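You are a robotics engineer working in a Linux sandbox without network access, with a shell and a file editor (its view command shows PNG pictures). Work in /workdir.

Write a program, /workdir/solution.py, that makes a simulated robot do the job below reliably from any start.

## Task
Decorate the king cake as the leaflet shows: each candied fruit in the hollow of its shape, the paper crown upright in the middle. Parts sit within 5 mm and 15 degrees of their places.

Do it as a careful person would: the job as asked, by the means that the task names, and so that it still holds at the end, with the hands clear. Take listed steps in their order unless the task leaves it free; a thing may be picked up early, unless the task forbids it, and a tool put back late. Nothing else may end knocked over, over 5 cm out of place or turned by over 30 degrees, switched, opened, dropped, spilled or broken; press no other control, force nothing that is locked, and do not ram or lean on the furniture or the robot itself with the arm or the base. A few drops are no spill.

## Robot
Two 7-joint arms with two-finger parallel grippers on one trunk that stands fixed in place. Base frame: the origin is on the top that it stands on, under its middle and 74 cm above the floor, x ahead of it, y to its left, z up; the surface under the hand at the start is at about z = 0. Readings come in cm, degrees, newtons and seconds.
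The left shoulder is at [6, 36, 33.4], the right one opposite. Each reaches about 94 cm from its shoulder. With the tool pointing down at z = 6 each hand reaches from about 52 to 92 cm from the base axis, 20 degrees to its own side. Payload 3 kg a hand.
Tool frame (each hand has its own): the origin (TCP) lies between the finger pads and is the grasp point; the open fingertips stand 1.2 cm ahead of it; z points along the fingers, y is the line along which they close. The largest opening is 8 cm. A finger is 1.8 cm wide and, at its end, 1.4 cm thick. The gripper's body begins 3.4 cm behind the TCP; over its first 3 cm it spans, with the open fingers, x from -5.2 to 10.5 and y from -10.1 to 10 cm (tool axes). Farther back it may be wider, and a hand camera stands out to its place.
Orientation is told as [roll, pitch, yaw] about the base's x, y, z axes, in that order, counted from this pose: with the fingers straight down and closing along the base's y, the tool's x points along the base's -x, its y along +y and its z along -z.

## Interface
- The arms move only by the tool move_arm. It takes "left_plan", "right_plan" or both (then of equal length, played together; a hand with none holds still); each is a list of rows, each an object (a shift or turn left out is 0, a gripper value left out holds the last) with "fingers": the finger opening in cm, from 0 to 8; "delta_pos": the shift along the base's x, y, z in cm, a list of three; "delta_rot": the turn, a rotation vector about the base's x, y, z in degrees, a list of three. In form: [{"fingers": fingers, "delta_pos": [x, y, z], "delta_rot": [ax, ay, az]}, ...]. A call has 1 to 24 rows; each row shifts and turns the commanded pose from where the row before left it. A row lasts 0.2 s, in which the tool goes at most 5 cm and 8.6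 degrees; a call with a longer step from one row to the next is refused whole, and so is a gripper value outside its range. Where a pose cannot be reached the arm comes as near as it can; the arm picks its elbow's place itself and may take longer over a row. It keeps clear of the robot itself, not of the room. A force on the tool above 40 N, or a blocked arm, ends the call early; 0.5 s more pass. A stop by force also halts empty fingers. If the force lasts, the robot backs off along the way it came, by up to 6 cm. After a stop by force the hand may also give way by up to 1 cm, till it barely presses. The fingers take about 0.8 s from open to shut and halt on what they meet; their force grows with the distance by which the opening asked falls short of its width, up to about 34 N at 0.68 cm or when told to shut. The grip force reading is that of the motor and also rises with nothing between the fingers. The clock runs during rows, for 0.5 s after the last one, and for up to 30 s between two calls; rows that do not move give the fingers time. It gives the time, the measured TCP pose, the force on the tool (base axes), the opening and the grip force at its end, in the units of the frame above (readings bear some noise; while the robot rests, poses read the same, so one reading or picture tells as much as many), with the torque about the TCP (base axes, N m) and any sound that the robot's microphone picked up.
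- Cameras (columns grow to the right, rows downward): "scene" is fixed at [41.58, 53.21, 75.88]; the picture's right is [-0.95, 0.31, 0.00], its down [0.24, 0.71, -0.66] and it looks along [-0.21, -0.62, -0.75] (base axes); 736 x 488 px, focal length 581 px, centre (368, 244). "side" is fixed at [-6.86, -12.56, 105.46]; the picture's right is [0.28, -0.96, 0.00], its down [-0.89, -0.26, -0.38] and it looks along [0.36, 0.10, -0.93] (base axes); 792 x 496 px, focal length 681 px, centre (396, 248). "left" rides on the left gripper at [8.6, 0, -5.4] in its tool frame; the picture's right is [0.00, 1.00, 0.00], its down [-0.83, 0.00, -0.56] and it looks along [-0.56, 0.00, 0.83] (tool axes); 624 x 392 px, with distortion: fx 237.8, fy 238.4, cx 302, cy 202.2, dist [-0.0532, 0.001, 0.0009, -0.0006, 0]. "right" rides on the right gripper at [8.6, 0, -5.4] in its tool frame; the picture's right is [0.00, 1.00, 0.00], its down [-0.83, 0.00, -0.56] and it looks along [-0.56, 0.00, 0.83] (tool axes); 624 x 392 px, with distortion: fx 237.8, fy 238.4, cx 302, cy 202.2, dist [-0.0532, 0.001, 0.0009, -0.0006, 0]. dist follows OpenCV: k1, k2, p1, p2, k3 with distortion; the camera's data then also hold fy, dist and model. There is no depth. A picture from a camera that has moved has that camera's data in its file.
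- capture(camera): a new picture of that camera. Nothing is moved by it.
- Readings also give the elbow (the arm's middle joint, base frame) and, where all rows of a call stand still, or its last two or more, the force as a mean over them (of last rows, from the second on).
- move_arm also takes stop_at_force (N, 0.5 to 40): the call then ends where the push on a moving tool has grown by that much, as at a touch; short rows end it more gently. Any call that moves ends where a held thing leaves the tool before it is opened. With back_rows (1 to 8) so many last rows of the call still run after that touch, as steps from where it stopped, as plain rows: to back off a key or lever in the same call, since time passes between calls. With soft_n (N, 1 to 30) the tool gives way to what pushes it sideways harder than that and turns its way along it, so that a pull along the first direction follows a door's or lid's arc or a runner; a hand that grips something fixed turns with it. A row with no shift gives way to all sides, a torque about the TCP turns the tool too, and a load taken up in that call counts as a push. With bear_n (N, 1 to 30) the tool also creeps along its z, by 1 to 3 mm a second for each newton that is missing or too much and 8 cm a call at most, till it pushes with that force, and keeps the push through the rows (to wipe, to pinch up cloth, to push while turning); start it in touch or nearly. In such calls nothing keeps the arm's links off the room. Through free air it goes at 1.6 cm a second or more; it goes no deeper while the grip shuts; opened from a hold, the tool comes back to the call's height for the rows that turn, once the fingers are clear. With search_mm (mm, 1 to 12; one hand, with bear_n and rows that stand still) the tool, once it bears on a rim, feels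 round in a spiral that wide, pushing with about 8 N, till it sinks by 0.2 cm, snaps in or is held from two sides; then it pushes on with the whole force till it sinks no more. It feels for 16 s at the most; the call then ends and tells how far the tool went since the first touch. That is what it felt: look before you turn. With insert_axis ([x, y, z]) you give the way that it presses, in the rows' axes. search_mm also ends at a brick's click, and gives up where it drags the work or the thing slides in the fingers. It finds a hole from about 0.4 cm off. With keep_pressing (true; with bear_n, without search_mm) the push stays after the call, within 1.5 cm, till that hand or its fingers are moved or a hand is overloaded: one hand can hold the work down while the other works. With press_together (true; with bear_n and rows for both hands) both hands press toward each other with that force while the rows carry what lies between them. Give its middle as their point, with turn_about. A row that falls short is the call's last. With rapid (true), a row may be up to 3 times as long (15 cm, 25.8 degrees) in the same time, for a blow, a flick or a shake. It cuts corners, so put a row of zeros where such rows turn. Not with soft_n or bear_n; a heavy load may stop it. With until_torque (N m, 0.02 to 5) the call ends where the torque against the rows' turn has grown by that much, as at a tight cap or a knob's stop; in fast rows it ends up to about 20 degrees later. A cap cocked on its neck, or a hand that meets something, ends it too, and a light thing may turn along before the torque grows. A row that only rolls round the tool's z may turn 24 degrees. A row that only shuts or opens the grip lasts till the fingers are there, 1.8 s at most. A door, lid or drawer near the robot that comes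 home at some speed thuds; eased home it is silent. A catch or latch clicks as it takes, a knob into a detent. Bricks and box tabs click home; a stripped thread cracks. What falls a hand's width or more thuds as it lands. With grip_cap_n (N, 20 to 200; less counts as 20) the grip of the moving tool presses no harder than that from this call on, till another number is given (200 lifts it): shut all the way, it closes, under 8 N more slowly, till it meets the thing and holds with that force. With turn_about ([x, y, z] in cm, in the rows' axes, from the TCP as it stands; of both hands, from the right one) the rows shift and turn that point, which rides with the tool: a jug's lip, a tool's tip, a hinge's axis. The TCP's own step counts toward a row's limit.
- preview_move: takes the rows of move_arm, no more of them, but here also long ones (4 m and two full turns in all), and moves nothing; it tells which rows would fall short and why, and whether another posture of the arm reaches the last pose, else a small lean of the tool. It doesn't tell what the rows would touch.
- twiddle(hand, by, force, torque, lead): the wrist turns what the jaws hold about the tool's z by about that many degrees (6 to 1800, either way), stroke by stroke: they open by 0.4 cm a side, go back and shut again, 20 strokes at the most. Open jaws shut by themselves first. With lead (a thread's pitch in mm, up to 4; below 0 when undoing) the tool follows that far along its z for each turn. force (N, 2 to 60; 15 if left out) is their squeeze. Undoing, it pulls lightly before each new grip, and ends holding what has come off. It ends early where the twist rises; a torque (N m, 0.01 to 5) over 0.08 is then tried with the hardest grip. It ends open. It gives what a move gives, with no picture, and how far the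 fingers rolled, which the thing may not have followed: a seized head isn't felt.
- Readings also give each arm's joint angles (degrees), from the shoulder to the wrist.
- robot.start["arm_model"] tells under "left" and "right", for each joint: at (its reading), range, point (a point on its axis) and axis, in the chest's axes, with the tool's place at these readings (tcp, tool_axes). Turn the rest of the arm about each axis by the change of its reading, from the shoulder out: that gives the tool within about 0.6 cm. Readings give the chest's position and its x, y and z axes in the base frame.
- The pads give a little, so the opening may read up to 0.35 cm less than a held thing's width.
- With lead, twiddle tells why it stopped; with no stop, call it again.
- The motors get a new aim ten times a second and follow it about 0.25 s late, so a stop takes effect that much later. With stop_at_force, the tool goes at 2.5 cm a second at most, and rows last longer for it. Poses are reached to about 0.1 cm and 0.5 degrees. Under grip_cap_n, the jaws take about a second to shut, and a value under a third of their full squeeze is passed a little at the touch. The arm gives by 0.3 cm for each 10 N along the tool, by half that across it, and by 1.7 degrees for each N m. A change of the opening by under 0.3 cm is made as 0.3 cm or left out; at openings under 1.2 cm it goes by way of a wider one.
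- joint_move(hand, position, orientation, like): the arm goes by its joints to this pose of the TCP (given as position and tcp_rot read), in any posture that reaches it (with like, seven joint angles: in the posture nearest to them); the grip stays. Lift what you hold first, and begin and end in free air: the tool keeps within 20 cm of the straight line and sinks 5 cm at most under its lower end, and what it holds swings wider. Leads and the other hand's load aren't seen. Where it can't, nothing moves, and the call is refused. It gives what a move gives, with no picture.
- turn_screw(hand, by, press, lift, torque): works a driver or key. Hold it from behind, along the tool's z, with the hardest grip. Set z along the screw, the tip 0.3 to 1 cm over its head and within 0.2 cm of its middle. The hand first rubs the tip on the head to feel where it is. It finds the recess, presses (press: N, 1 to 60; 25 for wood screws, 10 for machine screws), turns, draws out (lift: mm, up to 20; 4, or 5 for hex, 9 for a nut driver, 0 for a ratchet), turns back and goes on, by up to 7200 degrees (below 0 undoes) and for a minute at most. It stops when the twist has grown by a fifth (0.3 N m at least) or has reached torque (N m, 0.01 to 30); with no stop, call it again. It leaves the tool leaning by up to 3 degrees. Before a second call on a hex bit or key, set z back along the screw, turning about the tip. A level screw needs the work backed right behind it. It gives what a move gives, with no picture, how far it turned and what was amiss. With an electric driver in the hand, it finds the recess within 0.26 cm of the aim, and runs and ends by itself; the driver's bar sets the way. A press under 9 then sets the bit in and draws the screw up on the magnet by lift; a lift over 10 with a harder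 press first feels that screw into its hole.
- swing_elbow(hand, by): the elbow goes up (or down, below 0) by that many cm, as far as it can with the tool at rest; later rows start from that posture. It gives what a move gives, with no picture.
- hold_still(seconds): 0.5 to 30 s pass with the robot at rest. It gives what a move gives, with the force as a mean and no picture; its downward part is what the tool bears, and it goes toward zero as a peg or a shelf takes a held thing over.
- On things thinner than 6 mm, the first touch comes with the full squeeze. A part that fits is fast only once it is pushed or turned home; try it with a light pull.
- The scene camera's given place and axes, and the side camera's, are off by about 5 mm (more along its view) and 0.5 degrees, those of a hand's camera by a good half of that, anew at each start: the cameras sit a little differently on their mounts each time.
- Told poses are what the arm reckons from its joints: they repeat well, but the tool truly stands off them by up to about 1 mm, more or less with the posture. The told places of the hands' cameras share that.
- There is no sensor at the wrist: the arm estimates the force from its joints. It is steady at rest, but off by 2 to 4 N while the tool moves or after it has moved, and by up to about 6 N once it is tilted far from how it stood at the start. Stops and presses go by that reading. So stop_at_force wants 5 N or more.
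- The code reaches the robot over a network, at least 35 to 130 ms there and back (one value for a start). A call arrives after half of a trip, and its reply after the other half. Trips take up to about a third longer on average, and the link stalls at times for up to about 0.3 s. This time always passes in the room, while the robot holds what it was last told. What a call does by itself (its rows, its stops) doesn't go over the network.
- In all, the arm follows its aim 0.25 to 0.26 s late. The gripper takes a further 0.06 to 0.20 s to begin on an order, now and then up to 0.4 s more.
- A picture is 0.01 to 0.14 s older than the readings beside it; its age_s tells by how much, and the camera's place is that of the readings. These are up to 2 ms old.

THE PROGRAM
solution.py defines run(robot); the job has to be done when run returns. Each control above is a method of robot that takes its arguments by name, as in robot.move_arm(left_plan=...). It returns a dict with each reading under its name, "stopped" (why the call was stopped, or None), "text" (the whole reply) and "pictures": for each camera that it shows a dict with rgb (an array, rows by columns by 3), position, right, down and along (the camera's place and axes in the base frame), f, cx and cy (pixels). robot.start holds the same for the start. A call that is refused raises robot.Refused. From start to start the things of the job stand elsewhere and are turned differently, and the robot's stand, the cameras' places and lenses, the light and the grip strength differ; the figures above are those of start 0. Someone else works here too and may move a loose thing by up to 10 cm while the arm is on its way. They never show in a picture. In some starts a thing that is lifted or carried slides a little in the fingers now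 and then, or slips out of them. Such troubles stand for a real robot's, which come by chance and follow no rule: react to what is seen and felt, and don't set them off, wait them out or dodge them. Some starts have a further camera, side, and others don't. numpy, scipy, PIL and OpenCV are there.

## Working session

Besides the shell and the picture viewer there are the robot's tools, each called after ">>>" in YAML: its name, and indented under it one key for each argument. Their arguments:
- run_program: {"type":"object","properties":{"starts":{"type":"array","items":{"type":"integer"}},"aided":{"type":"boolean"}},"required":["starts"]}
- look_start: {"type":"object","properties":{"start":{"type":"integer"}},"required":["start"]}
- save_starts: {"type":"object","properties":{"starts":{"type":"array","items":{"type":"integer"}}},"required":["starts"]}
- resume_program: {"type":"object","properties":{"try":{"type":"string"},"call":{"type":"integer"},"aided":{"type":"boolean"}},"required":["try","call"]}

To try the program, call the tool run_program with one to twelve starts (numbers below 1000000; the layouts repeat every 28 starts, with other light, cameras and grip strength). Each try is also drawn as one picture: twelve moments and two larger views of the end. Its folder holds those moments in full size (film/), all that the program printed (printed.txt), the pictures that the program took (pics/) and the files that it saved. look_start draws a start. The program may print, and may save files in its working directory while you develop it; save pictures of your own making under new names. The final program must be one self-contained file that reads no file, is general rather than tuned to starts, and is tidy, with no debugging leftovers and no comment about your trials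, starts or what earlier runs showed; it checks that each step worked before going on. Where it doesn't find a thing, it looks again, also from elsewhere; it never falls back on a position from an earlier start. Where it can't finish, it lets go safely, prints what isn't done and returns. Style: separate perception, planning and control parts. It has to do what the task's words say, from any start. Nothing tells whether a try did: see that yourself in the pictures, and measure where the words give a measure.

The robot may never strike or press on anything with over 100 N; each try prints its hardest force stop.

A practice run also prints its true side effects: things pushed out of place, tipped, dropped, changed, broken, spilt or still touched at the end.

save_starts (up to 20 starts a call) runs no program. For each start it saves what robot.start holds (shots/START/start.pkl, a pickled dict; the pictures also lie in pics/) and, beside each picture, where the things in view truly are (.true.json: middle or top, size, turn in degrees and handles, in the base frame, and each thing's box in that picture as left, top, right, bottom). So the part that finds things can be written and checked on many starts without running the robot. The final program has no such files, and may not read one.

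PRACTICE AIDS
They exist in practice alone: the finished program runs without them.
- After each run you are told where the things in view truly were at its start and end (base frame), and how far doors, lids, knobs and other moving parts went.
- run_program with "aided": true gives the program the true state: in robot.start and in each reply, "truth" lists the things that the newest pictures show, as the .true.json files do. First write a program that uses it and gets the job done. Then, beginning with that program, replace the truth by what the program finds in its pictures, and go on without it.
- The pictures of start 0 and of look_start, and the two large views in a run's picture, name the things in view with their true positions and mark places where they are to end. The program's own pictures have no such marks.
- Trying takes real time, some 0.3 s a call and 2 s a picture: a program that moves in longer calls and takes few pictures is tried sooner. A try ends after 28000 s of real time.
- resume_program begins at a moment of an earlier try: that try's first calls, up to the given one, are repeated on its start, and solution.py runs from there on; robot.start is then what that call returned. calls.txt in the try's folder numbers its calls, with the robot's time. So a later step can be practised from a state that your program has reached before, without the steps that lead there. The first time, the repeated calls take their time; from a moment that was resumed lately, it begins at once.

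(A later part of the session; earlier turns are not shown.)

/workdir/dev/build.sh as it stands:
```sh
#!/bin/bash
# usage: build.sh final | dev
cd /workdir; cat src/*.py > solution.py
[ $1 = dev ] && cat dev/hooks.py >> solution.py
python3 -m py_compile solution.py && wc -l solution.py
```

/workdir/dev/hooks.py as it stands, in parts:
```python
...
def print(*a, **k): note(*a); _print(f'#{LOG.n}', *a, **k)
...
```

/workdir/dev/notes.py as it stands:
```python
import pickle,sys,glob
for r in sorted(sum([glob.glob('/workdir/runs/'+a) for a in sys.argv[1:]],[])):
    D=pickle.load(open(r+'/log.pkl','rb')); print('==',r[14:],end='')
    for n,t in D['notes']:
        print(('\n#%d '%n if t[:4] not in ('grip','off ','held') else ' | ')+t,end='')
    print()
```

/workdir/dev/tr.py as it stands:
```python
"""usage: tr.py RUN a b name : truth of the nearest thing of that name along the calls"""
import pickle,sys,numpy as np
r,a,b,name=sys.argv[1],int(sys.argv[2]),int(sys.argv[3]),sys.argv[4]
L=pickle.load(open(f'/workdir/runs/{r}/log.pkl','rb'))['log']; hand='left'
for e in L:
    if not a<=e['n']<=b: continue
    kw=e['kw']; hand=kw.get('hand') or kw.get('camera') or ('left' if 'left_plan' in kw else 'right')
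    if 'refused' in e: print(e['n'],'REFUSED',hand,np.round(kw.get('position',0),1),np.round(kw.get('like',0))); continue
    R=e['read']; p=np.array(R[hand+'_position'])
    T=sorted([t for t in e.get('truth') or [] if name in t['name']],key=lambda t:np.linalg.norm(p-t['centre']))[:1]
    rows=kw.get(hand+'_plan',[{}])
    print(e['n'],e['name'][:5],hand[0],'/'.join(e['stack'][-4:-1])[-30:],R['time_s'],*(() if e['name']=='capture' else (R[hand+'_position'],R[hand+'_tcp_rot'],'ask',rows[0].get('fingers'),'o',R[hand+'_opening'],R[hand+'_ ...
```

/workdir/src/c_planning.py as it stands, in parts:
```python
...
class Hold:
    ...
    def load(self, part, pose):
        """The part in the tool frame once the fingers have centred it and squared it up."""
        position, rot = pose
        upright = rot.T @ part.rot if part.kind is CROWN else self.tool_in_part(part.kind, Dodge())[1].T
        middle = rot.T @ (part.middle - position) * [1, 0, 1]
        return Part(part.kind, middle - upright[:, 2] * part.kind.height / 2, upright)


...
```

View /workdir/runs/038_start199/film.png

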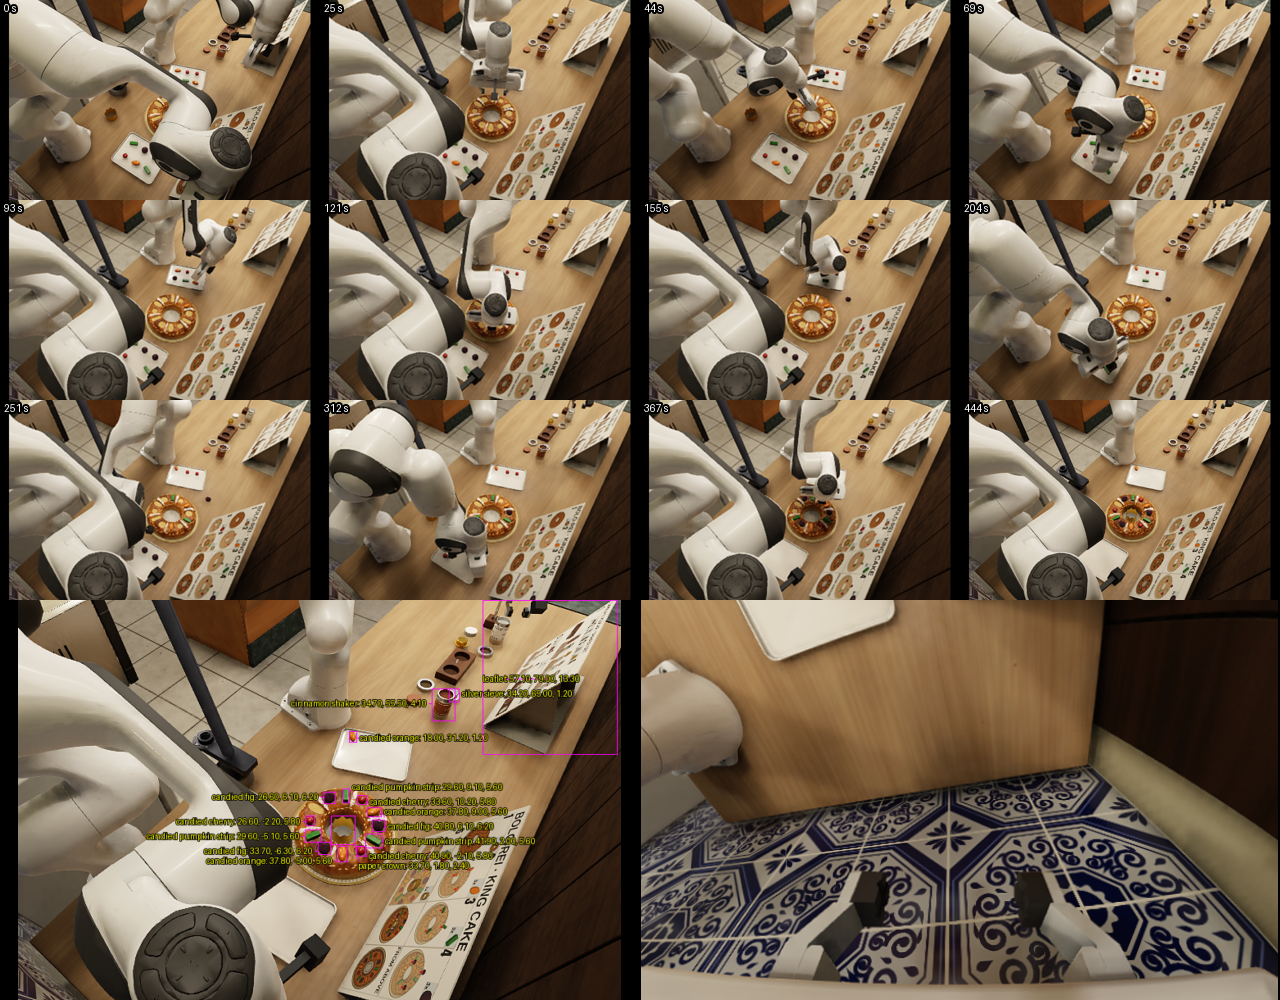

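```bash
cd /workdir; ls runs/038_start213/pics | head -12; ls runs/038_start213/pics | wc -l; f=$(ls runs/038_start213/pics/*.json 2>/dev/null | sed -n 20p); echo $f; head -c 700 $f; echo; cat dev/data.py; sed -n 68,130p runs/038_start213/calls.txt | awk '{printf "%s:%s:%s ", $1,$2,substr($4,1,1)}'; echo; python3 dev/notes.py '039_*'
```

```text
000_left.json
000_left.png
000_right.json
000_right.png
000_scene.json
000_scene.png
000_side.json
000_side.png
002_left.json
002_left.png
004_right.json
004_right.png
254
runs/038_start213/pics/044_right.json
{"position": [29.52, -32.82, 18.53], "right": [-0.3425, 0.9395, 0.001], "down": [0.9111, 0.3319, 0.2444], "along": [0.2293, 0.0846, -0.9697], "f": 237.8, "cx": 302.0, "cy": 202.2, "fy": 238.4, "dist": [-0.0532, 0.001, 0.0009, -0.0006, 0], "model": "radial", "age_s": 0.021}
import pickle,glob,cv2,json,numpy as np
def run(name):
    D=pickle.load(open(f'/workdir/runs/{name}/log.pkl','rb')); L=D['log']; st=dict(D['start'])
    fs=sorted(glob.glob(f'/workdir/runs/{name}/pics/*.png'),key=lambda f:int(f.split('/')[-1].split('_')[0]))
    def pic(f):
        d=json.load(open(f[:-4]+'.json')); d={k:(np.array(v) if isinstance(v,list) else v) for k,v in d.items()}; d['rgb']=cv2.imread(f)[:,:,::-1].copy(); return d
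    st['pictures']={f.split('_')[-1][:-4]:pic(f) for f in fs if '/000_' in f}
    if not st['pictures']: st['pictures']=run.base['pictures']  # resumed
    run.base=st
    fs=[f for f in fs if '/000_' not in f]; caps=[e for e in L if e['name']=='capture']
    if len(fs)>len(caps): fs=fs[-len(caps):]
    for e,f in zip(caps,fs):
        assert f.endswith(e['kw']['camera']+'.png'),(f,e['n'])
        e['file']=f; e['camera']=e['kw']['camera']; e['pic']=dict(e['cam'],rgb=cv2.imread(f)[:,:,::-1].copy())
        e['where']='/'.join(x for x in e['stack'] if x not in('run','call','f','do_step','picture','look'))
    return st,caps[:len(fs)]
68:107.5:m 69:107.7:c 70:116.4:m 71:118.6:j 72:120.7:j 73:122.7:j 74:123.9:m 75:125.7:m 76:134.0:m 77:136.2:j 78:138.9:j 79:140.6:j 80:142.0:j 81:143.5:m 82:144.3:m 83:152.9:m 84:154.4:m 85:155.7:m 86:170.4:m 87:174.5:j 88:174.6:c 89:176.2:m 90:176.3:c 91:178.7:m 92:178.8:c 93:180.3:m 94:181.9:m 95:182.1:c 96:184.8:j 97:184.9:c 98:187.6:m 99:187.8:c 100:189.1:m 101:190.1:m 102:192.1:m 103:192.2:c 104:203.6:m 105:205.3:j 106:205.4:c 107:207.4:m 108:207.5:c 109:209.6:m 110:209.7:c 111:210.9:m 112:211.7:m 113:212.9:m 114:213.0:c 115:216.0:j 116:216.1:c 117:218.1:m 118:218.2:c 119:219.5:m 120:220.5:m 121:222.5:m 122:222.6:c 123:225.5:j 124:225.6:c 125:228.5:j 126:230.4:j 127:231.4:m 128:233.4:j 129:235.3:j 130:235.4:c 
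== 039_start199
#32 cake [33.72  1.97] 0.1 dishes 2 leaflet 1 edges [ 39.28 -59.97  52.03] parts 13 ['left', 'right']
#32 orange r+10 c4 [ 33.86 -26.24]
#40 Trying again: the orange is not where it was.
#40 orange r+0 c6 [ 36.4  -22.16] | grip 1.84 10.9N | off [0.06 0.15 0.  ] 5
#58 orange l+20 c4 [32.67 27.84] | grip 1.84 8.8N | off [0.   0.07 0.  ] 2
#77 fig>spot l+42 c6 [21.6  23.97] | grip 2.56 9.1N | off [0.04 0.05 0.  ] 0
#95 orange>spot l+42E c20 [19.83 30.17]
#109 Trying again: the fingers met nothing.
#110 orange>spot l+42E c20 [19.87 30.11]
#112 Trying again: there is no room for the fingers at the orange.
#113 orange>spot l+42 c41 [19.3  30.39] | grip 1.84 10.7N | off [-0.04  0.04  0.  ] 2
#132 orange r+20 c6 [ 33.69 -38.  ] | grip 1.84 9.3N | off [0.05 0.03 0.  ] 4
#153 pumpki r+0 c1 [ 39.7  -25.98] | grip 1.4 9.9N | off [-0.03  0.06  0.  ] 0
#171 pumpki l+10 c2 [ 27.53 -19.78] | grip 1.4 10.2N | off [-0.03  0.03  0.  ] 0
#191 pumpki l+30 c6 [27.5  26.05] | grip 1.4 10.2N | off [ 0.   -0.06  0.  ] 0
#209 fig l+0 c1 [ 33.6  -19.49] | grip 2.56 8.6N | off [-0.09 -0.18  0.  ] 0
#227 fig l+0 c1 [43.76 22.02] | grip 2.56 9.2N | off [-0.03  0.06  0.  ] 0
#245 fig r+0 c1 [ 39.19 -19.49] | grip 2.56 12.0N | off [-0.09 -0.13  0.  ] 0
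#264 cherry l-10 c2 [ 28.12 -26.57] | grip 1.92 10.3N | off [ 0.06 -0.03  0.  ] 0
#283 cherry l+30 c5 [30.35 34.18] | grip 1.92 7.6N | off [0.03 0.07 0.  ] 0
#301 cherry l+42 c7 [25.17 31.9 ] | grip 1.92 9.6N | off [0.   0.04 0.  ] 0
#323 paper  r+30 c15 [  9.1  -14.68] | grip 5.36 4.2N | off [-0.04 -0.04  0.  ] 0
#345 The cake is decorated.
#345 pics 129 cpu 93 sim 465.9
== 039_start213
#31 cake [33.7  -3.02] -0.0 dishes 2 leaflet 1 edges [ 39.3  -59.98  48.02] parts 12 ['left', 'right']
#31 orange r+20 c5 [ 35.38 -30.65] | grip 1.81 12.6N | off [-0.04  0.11  0.  ] 4
#49 orange l-20 c4 [28.49 19.03] | grip 1.81 11.5N | off [-0.13 -0.    0.  ] 4
#69 orange>spot l+42 c46 [16.68 24.83] | grip 1.85 11.3N | off [-0.14  0.    0.  ] 2
#93 orange l+10 c2 [38.57 26.98] | grip 1.85 11.4N | off [0. 0. 0.] 0
#111 pumpki l+30 c6 [23.   18.76] | grip 1.41 13.6N | off [ 0.   -0.07  0.  ] 0
#129 pumpki l-10 c3 [ 29.47 -23.82] | grip 1.41 13.5N | off [0.   0.02 0.  ] 0
#147 pumpki r+0 c1 [ 41.15 -30.72] | grip 1.41 13.1N | off [0.   0.06 0.  ] 0
#167 fig r+0 c1 [ 41.19 -24.16] | grip 2.48 15.9N | off [-0.06  0.06  0.  ] 0
#185 fig l+10 c2 [ 35.52 -23.75] | grip 2.52 10.0N | off [-0.14  0.04  0.  ] 0
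#205 fig l+30 c7 [16.8  18.38] | grip 2.52 10.6N | held [-0.11 -0.   -0.17] | held None | off [-0.14  0.11  0.  ] 0
#223 cherry l-20 c4 [ 29.47 -30.55] | grip 1.89 10.8N | off [ 0.02 -0.05  0.  ] 0
#242 cherry r+20 c5 [27.91 25.78] | grip 1.89 7.4N | off [0.   0.07 0.  ] 0
#262 cherry r+30 c7 [22.41 25.06] | grip 1.89 10.5N | off [-0.01  0.04  0.  ] 0
#284 paper  r+0 c7 [ 49.7 -41.8] | grip 5.14 27.1N | held None
#298 Trying again: the paper crown has slipped out of the fingers.
#300 paper  r+0 c7 [ 49.65 -41.77] | grip 5.22 5.0N | off [ 0.04 -0.03  0.  ] 0
#324 The cake is decorated.
#324 pics 120 cpu 62 sim 447.1
== 039_start214
#32 cake [28.73  6.96] 0.3 dishes 2 leaflet 1 edges [ 39.27 -59.96  52.04] parts 12 ['left', 'right']
#32 orange r-10 c5 [ 31.45 -22.27] | grip 1.86 8.9N | off [0.03 0.   0.  ] 0
#50 orange l-20 c6 [32.92 27.04] | grip 1.86 10.4N | off [-0.22 -0.29  0.  ] 10
#71 orange l+42 c11 [21.61 33.63] | grip 1.86 10.2N | off [0.06 0.04 0.  ] 0
#89 pumpki l+30 c8 [27.41 27.13] | grip 1.42 11.5N | off [ 0.07 -0.07 -0.  ] 2
#107 pumpki l+0 c2 [ 26.84 -14.43] | grip 1.42 7.4N | off [0. 0. 0.] 0
#125 pumpki r-10 c2 [ 37.14 -23.49] | grip 1.41 11.6N | off [-0.05 -0.03  0.  ] 0
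#146 fig r+0 c1 [ 38.32 -17.1 ] | grip 2.58 9.7N | off [ 0.09 -0.14  0.  ] 0
#164 fig r-10 c2 [ 32.79 -15.71] | grip 2.58 10.3N | off [0.03 0.03 0.  ] 0
#182 fig>spot l+30 c36 [21.1  27.29] | grip 2.58 9.7N | off [0.   0.04 0.  ] 0
#206 fig r+10 c2 [ 33.73 -18.  ] | grip 2.56 10.1N | off [ 0.01 -0.03  0.  ] 0
#226 cherry l+10 c3 [ 25.7  -20.99] | grip 1.94 9.2N | off [-0.07  0.    0.  ] 0
#246 cherry l+20 c4 [32.78 33.76] | grip 1.94 7.6N | off [0.03 0.07 0.  ] 0
#264 cherry l+30 c6 [27.29 33.52] | grip 1.92 10.3N | off [0.03 0.04 0.  ] 0
#284 paper >spot r+42 c8 [ 24.15 -39.53] | grip 5.34 3.8N | off [ 0.02 -0.01  0.  ] 0
#304 paper  l+30 c11 [28.75 31.95] | grip 5.2 3.6N | off [0.05 0.04 0.  ] 0
#328 The cake is decorated.
#328 pics 122 cpu 92 sim 469.6
```

```bash
cd /workdir && cat > dev/plain.py <<'E'
"""usage: plain.py RUN a b : calls of an unlogged run with the TCP pose at each hand picture"""
import sys,json,glob,numpy as np
r,a,b=sys.argv[1],int(sys.argv[2]),int(sys.argv[3])
calls=[l.split() for l in open(f'/workdir/runs/{r}/calls.txt')]
fs=[f for f in sorted(glob.glob(f'/workdir/runs/{r}/pics/*.json')) if '/000_' not in f and 'true' not in f]
A=np.array([[0,1,0],[-.83,0,-.56],[-.56,0,.83]]).T; k=0; t0=0
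for c in calls:
    n=int(c[0]); s=f'{n}{c[3][0]}+{float(c[1])-t0:.1f} '; t0=float(c[1])
    if c[3]=='capture':
        d=json.load(open(fs[k])); R=np.array([d['right'],d['down'],d['along']]).T@np.linalg.inv(A); p=d['position']-R@[8.6,0,-5.4]
        s=f'{n}c {fs[k].split("/")[-1][:-5]} {p.round(1).tolist()} lean {np.degrees(np.arccos(np.clip(-R[2,2],-1,1))):.0f}\n'; k+=1
    if a<=n<=b: print(s,end='')
E
python3 dev/plain.py 038_start213 66 260
```

```text
66m+1.3 67m+1.0 68m+1.2 69c 086_left [25.5, -3.0, 11.8] lean 20
70m+8.7 71j+2.2 72j+2.1 73j+2.0 74m+1.2 75m+1.8 76m+8.3 77j+2.2 78j+2.7 79j+1.7 80j+1.4 81m+1.5 82m+0.8 83m+8.6 84m+1.5 85m+1.3 86m+14.7 87j+4.1 88c 121_left [16.9, 18.5, 10.6] lean 30
89m+1.6 90c 123_left [17.0, 18.3, 5.1] lean 30
91m+2.4 92c 125_left [16.9, 18.2, 2.2] lean 30
93m+1.5 94m+1.6 95c 129_left [16.9, 18.3, 10.6] lean 30
96j+2.7 97c 131_left [38.9, 26.9, 10.6] lean 30
98m+2.7 99c 133_left [38.7, 27.0, 3.1] lean 30
100m+1.3 101m+1.0 102m+2.0 103c 138_left [38.7, 27.0, 11.6] lean 30
104m+11.4 105j+1.7 106c 142_left [17.0, 24.5, 10.6] lean 42
107m+2.0 108c 144_left [17.1, 24.5, 5.0] lean 42
109m+2.1 110c 146_left [17.1, 24.6, 2.1] lean 42
111m+1.2 112m+0.8 113m+1.2 114c 150_left [17.0, 24.6, 10.6] lean 42
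115j+3.0 116c 153_left [38.7, 17.3, 10.7] lean 42
117m+2.0 118c 155_left [38.7, 17.5, 3.0] lean 42
119m+1.3 120m+1.0 121m+2.0 122c 159_left [38.6, 17.5, 11.6] lean 42
123j+2.9 124c 161_left [42.3, 15.0, 10.3] lean 23
125j+2.9 126j+1.9 127m+1.0 128j+2.0 129j+1.9 130c 168_right [38.8, 17.2, 10.5] lean 8
131m+2.6 132c 170_right [38.8, 17.2, 4.7] lean 8
133m+3.1 134c 173_right [38.7, 17.2, 1.7] lean 8
135m+1.2 136m+1.6 137c 176_right [38.7, 17.2, 10.6] lean 8
138j+2.3 139c 178_right [37.7, -10.2, 10.5] lean 3
140m+1.3 141c 180_right [37.7, -10.2, 8.2] lean 3
142m+1.3 143m+1.0 144m+1.4 145c 184_right [37.8, -10.2, 11.6] lean 3
146m+2.1 147j+2.4 148c 188_right [41.2, -30.8, 10.6] lean 3
149m+2.2 150c 190_right [41.1, -30.7, 4.9] lean 3
151m+2.0 152c 192_right [41.2, -30.7, 2.1] lean 3
153m+1.3 154m+1.6 155c 195_right [41.1, -30.8, 10.5] lean 3
156j+2.2 157c 197_right [42.0, -3.2, 10.6] lean 3
158m+2.1 159c 199_right [41.9, -3.0, 8.2] lean 3
160m+1.3 161m+1.3 162m+1.4 163c 204_right [41.9, -3.1, 11.6] lean 3
164j+3.5 165m+1.0 166j+1.5 167j+2.6 168c 209_left [23.2, 18.8, 10.7] lean 30
169m+2.0 170c 211_left [23.2, 18.8, 5.1] lean 30
171m+2.7 172c 214_left [23.2, 18.8, 2.3] lean 30
173m+1.0 174m+1.6 175c 217_left [23.2, 18.9, 10.7] lean 30
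176j+2.0 177c 219_left [29.8, 4.0, 10.8] lean 30
178m+1.3 179c 221_left [29.8, 4.0, 8.5] lean 30
180m+1.3 181m+1.3 182m+1.2 183c 225_left [29.8, 4.0, 11.8] lean 30
184m+1.5 185j+3.0 186c 228_left [29.5, -23.9, 10.6] lean 11
187m+2.4 188c 231_left [29.4, -23.9, 5.1] lean 11
189m+2.0 190c 233_left [29.4, -23.9, 2.3] lean 11
191m+1.3 192m+1.6 193c 236_left [29.4, -23.9, 10.7] lean 11
194j+1.8 195c 238_left [29.7, -10.1, 10.7] lean 11
196m+1.3 197c 240_left [29.7, -10.1, 8.4] lean 11
198m+1.3 199m+1.0 200m+1.2 201c 244_left [29.7, -10.1, 11.8] lean 11
202m+4.1 203j+1.9 204c 248_left [35.3, -24.1, 10.6] lean 11
205m+2.2 206c 250_left [35.4, -24.0, 5.1] lean 11
207m+2.0 208c 252_left [35.5, -24.0, 2.2] lean 11
209m+1.9 210m+1.6 211c 255_left [35.5, -23.9, 10.7] lean 11
212j+2.1 213c 257_left [33.7, -11.2, 10.7] lean 11
214m+1.3 215c 259_left [33.7, -11.3, 8.4] lean 11
216m+1.3 217m+1.0 218m+1.4 219c 264_left [33.8, -11.2, 11.8] lean 11
220m+2.7 221j+3.9 222c 267_left [38.7, 27.0, 10.7] lean 10
223m+1.9 224c 269_left [38.7, 26.9, 4.7] lean 10
225m+2.4 226c 271_left [38.7, 27.0, 1.8] lean 10
227m+1.2 228m+1.6 229c 274_left [38.6, 27.0, 10.7] lean 10
230j+1.7 231c 276_left [40.9, 1.0, 10.6] lean 10
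232m+1.3 233c 278_left [41.0, 0.8, 8.4] lean 10
234m+1.3 235m+1.0 236m+1.4 237c 283_left [41.0, 1.0, 11.7] lean 10
238j+3.6 239j+1.9 240m+1.2 241j+3.2 242c 288_right [41.1, -24.3, 10.6] lean 3
243m+2.0 244c 290_right [41.1, -24.2, 4.9] lean 3
245m+3.2 246c 292_right [41.2, -24.2, 2.1] lean 3
247m+1.7 248m+1.6 249c 296_right [41.1, -24.2, 10.5] lean 3
250j+2.1 251c 298_right [26.7, 1.1, 10.6] lean 3
252m+1.2 253c 300_right [26.7, 1.1, 8.2] lean 3
254m+1.3 255m+1.0 256m+1.4 257c 304_right [26.7, 1.0, 11.6] lean 3
258j+7.8 259c 306_right [27.8, 25.7, 10.6] lean 20
260m+1.8 
```

```bash
cd /workdir && cat > dev/probe.py <<'E'
def run(robot):
    s = robot.start
    print({k: s[k] for k in s if any(w in k for w in ('time', 'opening', 'grip', 'position', 'stopped', 'sound')) and 'chest' not in k})
E
cp dev/probe.py solution.py
```

```text
(no output)
```

>>> resume_program:
  try: "038_start213"
  call: 247

```text
start 213: the program ran to its end; ended at 374 s after 0 calls; force stops 0; side effects: rei fig1 is still touched; picture: runs/040_start213/film.png
truly, at the start (base frame, cm): candied orange middle [16.8, 24.7, 1.2], turned 22.0 degrees; candied cherry middle [29.6, -30.6, 1.4], turned -14.0 degrees; candied pumpkin strip middle [23.1, 18.7, 1.1], turned 13.0 degrees; candied fig middle [41.1, -24.2, 1.8], turned -24.0 degrees; candied orange middle [35.3, -30.7, 1.2], turned 21.0 degrees; candied cherry middle [27.9, 25.7, 1.4], turned 24.0 degrees; candied pumpkin strip middle [29.4, -23.9, 1.1], turned 24.0 degrees; candied fig middle [16.8, 18.3, 1.8], turned -11.0 degrees; candied orange middle [28.6, 19.0, 1.2], turned -11.0 degrees; candied cherry middle [22.4, 25.0, 1.4], turned 3.0 degrees; candied pumpkin strip middle [41.2, -30.6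, 1.1], turned -22.0 degrees; candied fig middle [35.4, -23.9, 1.8], turned 17.0 degrees; paper crown middle [49.6, -41.7, 2.0], turned -176.0 degrees; leaflet middle [62.0, 1.4, 13.3], turned -88.0 degrees; fruit dish middle [35.2, -27.3, 0.6], turned -89.0 degrees; king cake middle [33.7, -3.0, 2.8], turned -90.0 degrees
truly, at the end (base frame, cm): candied orange middle [37.8, -10.1, 5.6], turned 128.0 degrees; candied cherry middle [29.6, -30.6, 1.4], turned -14.0 degrees; candied pumpkin strip middle [29.6, 4.1, 5.6], turned -60.0 degrees; candied fig middle [41.1, -24.2, 1.8], turned -24.0 degrees; candied orange middle [37.9, 4.1, 5.6], turned 62.0 degrees; candied cherry middle [27.9, 25.7, 1.4], turned 24.0 degrees; candied pumpkin strip middle [29.6, -10.0, 5.6], turned 60.0 degrees; candied fig middle [40.8, 1.0, 6.2], turned -26.0 degrees; candied orange middle [25.6, -3.0, 5.6], turned 1.0 degrees; candied cherry middle [22.4, 25.0, 1.4], turned 3.0 degrees; candied pumpkin strip middle [41.8, -3.1, 5.6], turned 0.0 degrees; candied fig middle [33.8, -11.2, 6.2], turned -28.0 degrees; paper crown middle [49.6, -41.7, 2.0], turned -176.0 degrees; fruit dish middle [35.2, -27.3, 0.6], turned -89.0 degrees; king cake middle [33.7, -3.0, 2.8], turned -90.0 degrees; leaflet middle [62.0, 1.4, 13.3], turned -88.0 degrees
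{'stopped': None, 'time_s': 373.8, 'left_position': [47.35, 51.04, 36.01], 'left_opening': 3.4, 'left_grip_force': 0.0, 'right_position': [41.08, -24.21, 2.08], 'right_opening': 2.55, 'right_grip_force': 11.2}
```

```bash
cd /workdir && dev/build.sh final && cat > /tmp/gr.py <<'E'
import pickle,glob,numpy as np
out=[]
for f in sorted(glob.glob('/workdir/runs/*/log.pkl')):
    try: L=pickle.load(open(f,'rb'))['log']
    except Exception as e: continue
    prev=None
    for i,e in enumerate(L):
        if 'read' not in e: continue
        kw=e['kw']
        for h in ('left','right'):
            rows=kw.get(h+'_plan')
            if rows and any('fingers' in r for r in rows) and prev:
                nxt=next((x['read'] for x in L[i+1:] if 'read' in x and x['name']!='capture'),None)
                out.append(dict(run=f.split('/')[-2],n=e['n'],h=h,rows=len(rows),ask=[r['fingers'] for r in rows if 'fingers' in r][-1],frm=prev[h+'_opening'],o=e['read'][h+'_opening'],F=e['read'][h+'_grip_force'],
                  dt=e['read']['time_s']-prev['time_s'],grip='grip_gently' in e['stack'],stack=e['stack'][-4:],kw={k:v for k,v in kw.items() if 'plan' not in k},o2=nxt and nxt[h+'_opening'],F2=nxt and nxt[h+'_grip_force'],text=e['read'].get('text','')))
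        prev=e['read']
pickle.dump(out,open('/tmp/gr.pkl','wb'))
G=[g for g in out if g['grip'] and g['ask']<g['frm'] and g['rows']==1 and g['run']>='020']
print(len(out),len(G),{str(g['kw']) for g in out})
for a in sorted({g['ask'] for g in G}):
    H=[g for g in G if g['ask']==a]
    if len(H)<8: continue
    F=np.array([g['F'] for g in H]); print('ask',a,len(H),'F q',np.quantile(F,[0,.05,.5,.95,.99,1]).round(1),'dt q',np.quantile([g['dt'] for g in H],[0,.5,.9,.99,1]).round(1),'open q',np.quantile([g['o'] for g in H],[0,.05,.5,.95,1]).round(2))
for g in G:
    if g['F']>15.5 or (g['ask']>5 and g['F']>9): print(g['run'],g['n'],g['h'][0],'from',g['frm'],'ask',g['ask'],'o',g['o'],'F',g['F'],'dt %.1f'%g['dt'],'next',g['o2'],g['F2'])
E
python3 /tmp/gr.py
```

```text
2038 solution.py
3241 614 {'{}'}
ask 1.22 132 F q [ 4.3  5.2  8.4 13.3 14.5 16.8] dt q [1.  1.1 1.4 1.6 1.8] open q [1.39 1.4  1.42 1.44 1.47]
ask 1.66 113 F q [ 5.3  6.2  8.9 12.6 14.4 15.4] dt q [0.9 1.1 1.4 1.8 1.8] open q [1.8  1.82 1.86 1.91 1.92]
ask 1.71 16 F q [ 5.7  6.1  8.4 10.9 11.9 12.1] dt q [0.9 1.2 1.5 1.7 1.7] open q [1.84 1.84 1.87 1.9  1.9 ]
ask 1.74 117 F q [ 0.1  6.   8.4 11.7 13.2 26.1] dt q [1.  1.2 1.8 1.9 2. ] open q [1.35 1.89 1.94 1.98 2.  ]
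ask 1.8 18 F q [ 5.7  6.4  7.6 10.2 10.7 10.8] dt q [1.  1.2 1.8 2.  2. ] open q [1.91 1.91 1.95 1.99 2.01]
ask 2.37 120 F q [ 6.2  6.8  9.1 12.2 14.5 15.9] dt q [1.  1.2 1.9 2.1 2.1] open q [2.48 2.51 2.58 2.64 2.64]
ask 2.48 19 F q [ 4.8  5.6  6.9 15.9 19.6 20.5] dt q [1.  1.2 1.5 1.9 2. ] open q [2.07 2.48 2.6  2.65 2.65]
ask 5.32 61 F q [ 0.4  1.3  3.2 19.2 24.9 27.1] dt q [1.  1.2 1.4 1.9 2. ] open q [4.88 5.14 5.36 5.42 5.46]
021_start59 175 r from 4.1 ask 2.48 o 2.07 F 20.5 dt 1.4 next 4.1 0.0
021_start77 248 r from 6.94 ask 5.32 o 4.88 F 21.7 dt 1.5 next 5.3 0.2
029_start66 302 r from 6.94 ask 5.32 o 4.94 F 18.2 dt 1.3 next 5.38 2.7
032_start73 322 r from 6.94 ask 5.32 o 4.99 F 19.2 dt 1.6 next 5.28 0.1
032_start87 178 l from 2.7 ask 1.22 o 1.41 F 16.8 dt 1.1 next 1.41 16.4
032_start87 252 l from 3.42 ask 1.74 o 1.35 F 26.1 dt 1.5 next 1.71 0.1
034_start107 282 r from 6.93 ask 5.32 o 5.37 F 10.5 dt 1.5 next 5.1 20.9
034_start107 306 l from 6.84 ask 5.32 o 5.22 F 23.4 dt 1.0 next 5.34 0.6
039_start213 175 r from 4.11 ask 2.37 o 2.48 F 15.9 dt 1.1 next 2.55 9.1
039_start213 293 r from 6.92 ask 5.32 o 5.14 F 27.1 dt 1.2 next 5.37 0.0
```

```bash
cd /workdir && cat > /tmp/gr2.py <<'E'
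import pickle,numpy as np,collections
out=pickle.load(open('/tmp/gr.pkl','rb'))
print(collections.Counter((g['rows'],g['stack'][-3] if len(g['stack'])>2 else '',g['run'][:3]) for g in out if g['rows']>1))
for name,H in (('free close',[g for g in out if not g['grip'] and g['ask']<g['frm'] and g['rows']==1 and g['run']>='015']),('open',[g for g in out if g['ask']>g['frm'] and g['rows']==1 and g['run']>='015'])):
    d=np.array([g['o']-g['ask'] for g in H]); print(name,len(H),'err q',np.quantile(d,[0,.005,.02,.1,.5,.9,.98,.995,1]).round(2),'F q',np.quantile([g['F'] for g in H],[.5,.9,.99,1]))
    for g in H:
        if abs(g['o']-g['ask'])>0.12: print('   ',g['run'],g['n'],g['h'][0],'from',g['frm'],'ask',g['ask'],'o',g['o'],'F',g['F'],'dt %.1f'%g['dt'],'next',g['o2'],g['F2'],g['stack'][-4:-2])
G=[g for g in out if g['grip'] and g['ask']<g['frm'] and g['rows']==1 and g['run']>='020']
print('dt hist grips',collections.Counter(round(g['dt'],1) for g in G).most_common())
H=[g for g in out if g['ask']>g['frm'] and g['rows']==1 and g['run']>='020' and 'set_down' in g['stack']]
print('dt hist release',sorted(collections.Counter(round(g['dt'],1) for g in H).items()))
print([g['text'] for g in G if g['run']=='032_start87' and g['n']==252][0][:900])
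E
python3 /tmp/gr2.py; python3 dev/tr.py 032_start87 250 258 cherry; python3 dev/tr.py 021_start59 173 181 fig;  python3 dev/tr.py 039_start213 291 299 crown; python3 dev/tr.py 034_start107 280 290 crown
```

```text
Counter()
free close 112 err q [-0.12 -0.12 -0.06 -0.05  0.    0.05  0.09  0.11  0.12] F q [0.1 0.1 0.2 0.3]
    034_start74 233 l from 4.22 ask 4.1 o 4.22 F 0.0 dt 20.5 next 4.22 0.1 ['carry_out', 'pick_up']
open 1078 err q [-0.16 -0.15 -0.13 -0.05  0.    0.04  0.05  0.07  0.08] F q [0.1 0.1 0.2 0.3]
    021_start59 150 r from 2.57 ask 2.7 o 2.57 F 0.1 dt 0.8 next 2.57 0.0 ['carry_out', 'pick_up']
    021_start75 66 r from 2.56 ask 2.7 o 2.56 F 0.1 dt 8.7 next 2.56 0.2 ['carry_out', 'pick_up']
    021_start77 78 r from 2.57 ask 2.7 o 2.57 F 0.0 dt 1.7 next 2.57 0.1 ['carry_out', 'pick_up']
    021_start79 90 l from 2.55 ask 2.7 o 2.55 F 0.1 dt 2.0 next 2.55 0.2 ['carry_out', 'pick_up']
    021_start79 128 r from 2.58 ask 2.7 o 2.58 F 0.0 dt 0.7 next 2.58 0.0 ['carry_out', 'pick_up']
    029_start57 113 r from 2.58 ask 2.7 o 2.58 F 0.0 dt 0.8 next 2.58 0.1 ['carry_out', 'pick_up']
    029_start58 94 l from 2.58 ask 2.7 o 2.58 F 0.0 dt 3.0 next 2.58 0.1 ['carry_out', 'pick_up']
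    029_start60 93 l from 2.55 ask 2.7 o 2.55 F 0.1 dt 1.9 next 2.55 0.1 ['carry_out', 'pick_up']
    029_start60 131 r from 2.55 ask 2.7 o 2.55 F 0.1 dt 0.8 next 2.55 0.0 ['carry_out', 'pick_up']
    029_start61 91 l from 2.55 ask 2.7 o 2.55 F 0.0 dt 3.0 next 2.55 0.1 ['carry_out', 'pick_up']
    029_start63 100 l from 2.54 ask 2.7 o 2.54 F 0.0 dt 2.0 next 2.54 0.1 ['carry_out', 'pick_up']
    029_start64 94 l from 2.55 ask 2.7 o 2.55 F 0.0 dt 2.1 next 2.55 0.0 ['carry_out', 'pick_up']
    029_start64 131 r from 2.55 ask 2.7 o 2.55 F 0.0 dt 0.8 next 2.55 0.1 ['carry_out', 'pick_up']
    029_start66 90 l from 2.57 ask 2.7 o 2.57 F 0.0 dt 1.9 next 2.57 0.1 ['carry_out', 'pick_up']
    029_start66 101 l from 2.57 ask 2.7 o 2.57 F 0.0 dt 0.8 next 2.57 0.0 ['carry_out', 'pick_up']
    032_start103 89 l from 2.56 ask 2.7 o 2.56 F 0.2 dt 2.0 next 2.56 0.0 ['carry_out', 'pick_up']
    032_start103 126 r from 2.56 ask 2.7 o 2.56 F 0.0 dt 0.8 next 2.56 0.2 ['carry_out', 'pick_up']
    032_start56 119 r from 2.57 ask 2.7 o 2.57 F 0.1 dt 2.2 next 2.57 0.0 ['carry_out', 'pick_up']
    032_start56 157 l from 2.56 ask 2.7 o 2.56 F 0.1 dt 0.8 next 2.56 0.0 ['carry_out', 'pick_up']
    032_start68 90 l from 2.55 ask 2.7 o 2.55 F 0.0 dt 2.1 next 2.55 0.1 ['carry_out', 'pick_up']
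    032_start69 97 l from 2.56 ask 2.7 o 2.56 F 0.1 dt 3.4 next 2.56 0.1 ['carry_out', 'pick_up']
    032_start69 116 r from 2.56 ask 2.7 o 2.56 F 0.0 dt 0.8 next 2.56 0.1 ['carry_out', 'pick_up']
    032_start72 90 l from 2.55 ask 2.7 o 2.55 F 0.0 dt 2.0 next 2.55 0.0 ['carry_out', 'pick_up']
    034_start105 106 r from 2.57 ask 2.7 o 2.57 F 0.2 dt 1.4 next 2.57 0.0 ['carry_out', 'pick_up']
    034_start107 130 r from 2.55 ask 2.7 o 2.55 F 0.0 dt 0.8 next 2.55 0.0 ['carry_out', 'pick_up']
    034_start74 131 r from 2.57 ask 2.7 o 2.57 F 0.0 dt 0.8 next 2.57 0.0 ['carry_out', 'pick_up']
    034_start80 88 l from 2.64 ask 2.8 o 2.64 F 0.0 dt 3.1 next 2.64 0.0 ['carry_out', 'pick_up']
    034_start81 95 r from 2.58 ask 2.7 o 2.58 F 0.2 dt 0.7 next 2.58 0.0 ['carry_out', 'pick_up']
    034_start82 91 l from 2.57 ask 2.7 o 2.57 F 0.1 dt 2.1 next 2.57 0.0 ['carry_out', 'pick_up']
    034_start84 94 l from 2.58 ask 2.7 o 2.58 F 0.0 dt 2.0 next 2.58 0.1 ['carry_out', 'pick_up']
    034_start85 96 l from 2.66 ask 2.8 o 2.66 F 0.0 dt 2.6 next 2.66 0.0 ['carry_out', 'pick_up']
    034_start85 116 r from 2.55 ask 2.7 o 2.55 F 0.0 dt 0.8 next 2.55 0.0 ['carry_out', 'pick_up']
    034_start95 99 r from 2.58 ask 2.7 o 2.58 F 0.1 dt 0.8 next 2.58 0.1 ['carry_out', 'pick_up']
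    039_start199 41 r from 3.28 ask 3.4 o 3.28 F 0.1 dt 2.3 next 3.28 0.0 ['carry_out', 'pick_up']
    039_start199 154 r from 2.56 ask 2.7 o 2.56 F 0.1 dt 2.1 next 2.56 0.0 ['carry_out', 'pick_up']
    039_start199 173 l from 2.56 ask 2.7 o 2.56 F 0.1 dt 0.8 next 2.56 0.0 ['carry_out', 'pick_up']
    039_start214 128 r from 2.56 ask 2.7 o 2.56 F 0.0 dt 0.8 next 2.56 0.0 ['carry_out', 'pick_up']
dt hist grips [(1.1, 149), (1.2, 130), (1.0, 127), (1.3, 70), (1.4, 45), (1.8, 26), (1.7, 19), (1.5, 13), (1.9, 12), (1.6, 9), (2.0, 7), (0.9, 4), (2.1, 3)]
dt hist release [(0.8, 7), (0.9, 107), (1.0, 345), (1.1, 44), (1.2, 14), (1.3, 7), (1.4, 14), (1.5, 19), (1.6, 4), (1.7, 1)]
time_s: 371.6
left_position: [28.1, -26.51, 2.14]
left_tcp_rot: [0.0, -10.1, -120.0]
left_ft_force: [-1.7, 0.7, 1.0]
left_mean force: [-1.77, 0.77, 1.0]
left_moment: [0.04, -0.14, 0.11]
left_opening: 1.35
left_grip_force: 26.1
left_joint angles: [48.7, 47.7, 21.2, 103.2, -16.0, 26.4, -43.4]
left_elbow: [22.6, 12.62, 48.99]
right_position: [49.34, -43.64, 35.98]
right_tcp_rot: [0.2, 0.0, -99.7]
right_ft_force: [0.7, 0.3, 0.6]
right_mean force: [0.68, 0.3, 0.6]
right_moment: [0.19, 0.08, 0.09]
right_opening: 3.39
right_grip_force: 0.1
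right_joint angles: [-9.7, -20.0, -0.3, 135.7, -0.1, 64.1, 89.8]
right_elbow: [3.02, -35.5, 65.9]
left joints allow a turn about the tool's z of: [190.0, -200.0]
chest position: [-0.0, 0.01, 33.41]
chest axes: [[1.0, 0.0, 0.0], [0.0, 1.0, 0.0], [0.0, 0.0, 1.0]]
stopped in row 1 (left hand): the held thing left the tool; the commanded pose is now the measured 
250 move_ l move/arrive/drive 370.1 [28.1, -26.5, 2.12] [0.0, -10.1, -120.0] ask None o 3.42 0.1  [([28.1, -26.6, 1.4], -11.0, 0)]
251 captu l carry_out/pick_up/look 370.1 [([28.1, -26.6, 1.4], -11.0, 0)]
252 move_ l f/grip_gently/set_fingers 371.6 [28.1, -26.51, 2.14] [0.0, -10.1, -120.0] ask 1.74 o 1.35 26.1 stopped in row 1 (left hand): the held thing left  [([28.1, -26.6, 1.4], -11.0, 0)]
253 move_ l move/arrive/drive 373.2 [28.06, -26.49, 10.55] [0.0, -10.1, -120.0] ask None o 1.71 0.1  [([28.1, -26.6, 1.4], -11.0, 0)]
254 captu l carry_out/pick_up/look 373.2 [([28.1, -26.6, 1.4], -11.0, 0)]
255 move_ l move/arrive/drive 374.1 [28.11, -26.53, 12.62] [0.0, -10.1, -120.0] ask None o 1.71 0.1  [([28.1, -26.6, 1.4], -11.0, 0)]
256 joint l swing/joint_move/arrive 376.4 [52.01, 19.65, 28.61] [3.1, -0.5, -46.6] ask None o 1.71 0.0  [([30.3, 34.1, 1.4], 40.0, 0)]
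257 joint l swing/joint_move/arrive 378.2 [44.08, 58.11, 35.99] [-0.2, 0.1, 30.3] ask None o 1.71 0.1  [([30.3, 34.1, 1.4], 40.0, 0)]
258 joint r swing/joint_move/arrive 381.2 [31.1, -24.75, 17.57] [0.1, 23.5, 30.1] ask None o 3.39 0.0  [([28.1, -26.6, 1.4], -11.0, 0)]
173 move_ r move/arrive/drive 262.6 [39.12, -19.49, 2.06] [0.0, -0.1, 45.1] ask None o 4.1 0.1  [([39.2, -19.5, 1.8], -20.0, 0)]
174 captu r carry_out/pick_up/look 262.6 [([39.2, -19.5, 1.8], -20.0, 0)]
175 move_ r f/grip_gently/set_fingers 264.0 [39.12, -19.49, 2.07] [0.0, -0.1, 45.1] ask 2.48 o 2.07 20.5 stopped in row 1 (right hand): the held thing left [([39.2, -19.5, 1.8], -20.0, 0)]
176 move_ r f/grip_gently/set_fingers 264.8 [39.12, -19.49, 2.07] [0.0, -0.1, 45.1] ask 4.1 o 4.1 0.0  [([39.2, -19.5, 1.8], -20.0, 0)]
177 move_ r f/grip_gently/set_fingers 265.8 [39.12, -19.49, 2.07] [0.0, -0.1, 45.1] ask 2.33 o 2.33 1.5  [([39.2, -19.5, 1.8], -20.0, 0)]
178 move_ r f/grip_gently/set_fingers 266.7 [39.12, -19.5, 2.07] [0.0, -0.1, 45.1] ask 4.1 o 4.13 0.0  [([39.2, -19.5, 1.8], -20.0, 0)]
179 move_ r f/grip_gently/set_fingers 268.1 [39.12, -19.5, 2.06] [0.0, -0.1, 45.1] ask 2.18 o 2.21 5.6  [([39.2, -19.5, 1.8], -20.0, 0)]
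180 move_ r move/arrive/drive 269.6 [39.09, -19.57, 10.61] [0.0, -0.1, 45.1] ask None o 2.21 6.4  [([39.2, -19.6, 10.4], -20.0, 0)]
181 captu r carry_out/pick_up/look 269.6 [([39.2, -19.6, 10.4], -20.0, 0)]
291 move_ r move/arrive/drive 400.8 [49.75, -41.54, 3.9] [0.2, 0.0, 92.2] ask None o 6.92 0.1  [([49.6, -41.7, 2.0], -176.0, 0)]
292 captu r carry_out/pick_up/look 400.8 [([49.6, -41.7, 2.0], -176.0, 0)]
293 move_ r f/grip_gently/set_fingers 402.0 [49.74, -41.55, 3.92] [0.2, 0.0, 92.2] ask 5.32 o 5.14 27.1  [([49.7, -41.7, 2.0], -176.0, 0)]
294 move_ r move/arrive/drive 402.4 [49.72, -41.54, 4.0] [0.2, 0.0, 92.2] ask None o 5.37 0.0 stopped in row 1 (right hand): the held thing left [([49.7, -41.7, 2.0], -176.0, 0)]
295 hold_ r move/arrive/is_holding 403.7 [49.71, -41.55, 4.0] [0.2, 0.0, 92.2] ask None o 5.14 26.5  [([49.7, -41.7, 2.0], -176.0, 0)]
296 move_ r move/arrive/drive 405.3 [49.68, -41.59, 12.79] [0.2, 0.0, 92.2] ask None o 5.33 0.1  [([49.6, -41.7, 2.0], -176.0, 0)]
297 captu r carry_out/pick_up/look 405.3 [([49.6, -41.7, 2.0], -176.0, 0)]
298 hold_ r pick_up/check_load/is_holding 406.8 [49.69, -41.6, 12.79] [0.2, 0.0, 92.2] ask None o 5.33 0.1  [([49.6, -41.7, 2.0], -176.0, 0)]
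299 joint r swing/joint_move/arrive 409.4 [52.71, -39.81, 17.59] [0.0, 23.3, 29.9] ask None o 5.33 0.1  [([49.6, -41.7, 2.0], -176.0, 0)]
280 move_ r move/arrive/drive 412.1 [3.33, -12.63, 4.16] [-9.2, 41.6, -41.1] ask None o 6.93 0.1  [([3.1, -12.6, 2.0], -156.0, 0)]
281 captu r carry_out/pick_up/look 412.1 [([3.1, -12.6, 2.0], -156.0, 0)]
282 move_ r f/grip_gently/set_fingers 413.6 [3.33, -12.63, 4.17] [-9.2, 41.6, -41.1] ask 5.32 o 5.37 10.5  [([3.1, -12.6, 2.0], -156.0, 0)]
283 move_ r move/arrive/drive 414.6 [3.31, -12.67, 6.93] [-9.2, 41.6, -41.2] ask None o 5.1 20.9 stopped in row 2 (right hand): the held thing left [([3.1, -12.7, 4.8], -156.0, 0)]
284 move_ r move/arrive/drive 415.7 [3.38, -12.65, 12.86] [-9.2, 41.6, -41.2] ask None o 5.1 21.4  [([3.2, -12.6, 10.7], -156.0, 0)]
285 captu r carry_out/pick_up/look 415.7 [([3.2, -12.6, 10.7], -156.0, 0)]
286 joint r swing/joint_move/arrive 418.1 [43.44, 3.57, 29.36] [53.8, 35.2, -29.3] ask None o 5.1 21.3  [([44.6, 4.6, 27.9], 162.0, 49)]
287 joint r swing/joint_move/arrive 420.0 [35.61, 5.63, 14.07] [46.4, 26.6, 1.7] ask None o 5.1 21.3  [([36.2, 7.0, 12.5], -156.0, 48)]
288 joint r swing/joint_move/arrive 421.9 [29.83, -11.32, 20.58] [16.5, 39.0, 10.3] ask None o 5.1 21.7  [([29.7, -10.7, 18.5], -123.0, 20)]
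289 joint r swing/joint_move/arrive 423.3 [28.93, -27.88, 12.82] [0.3, 41.9, 15.2] ask None o 5.1 21.3  [([28.7, -27.8, 10.6], -106.0, 7)]
290 captu r set_down/aim_load/look 423.3 [([28.7, -27.8, 10.6], -106.0, 7)]
```

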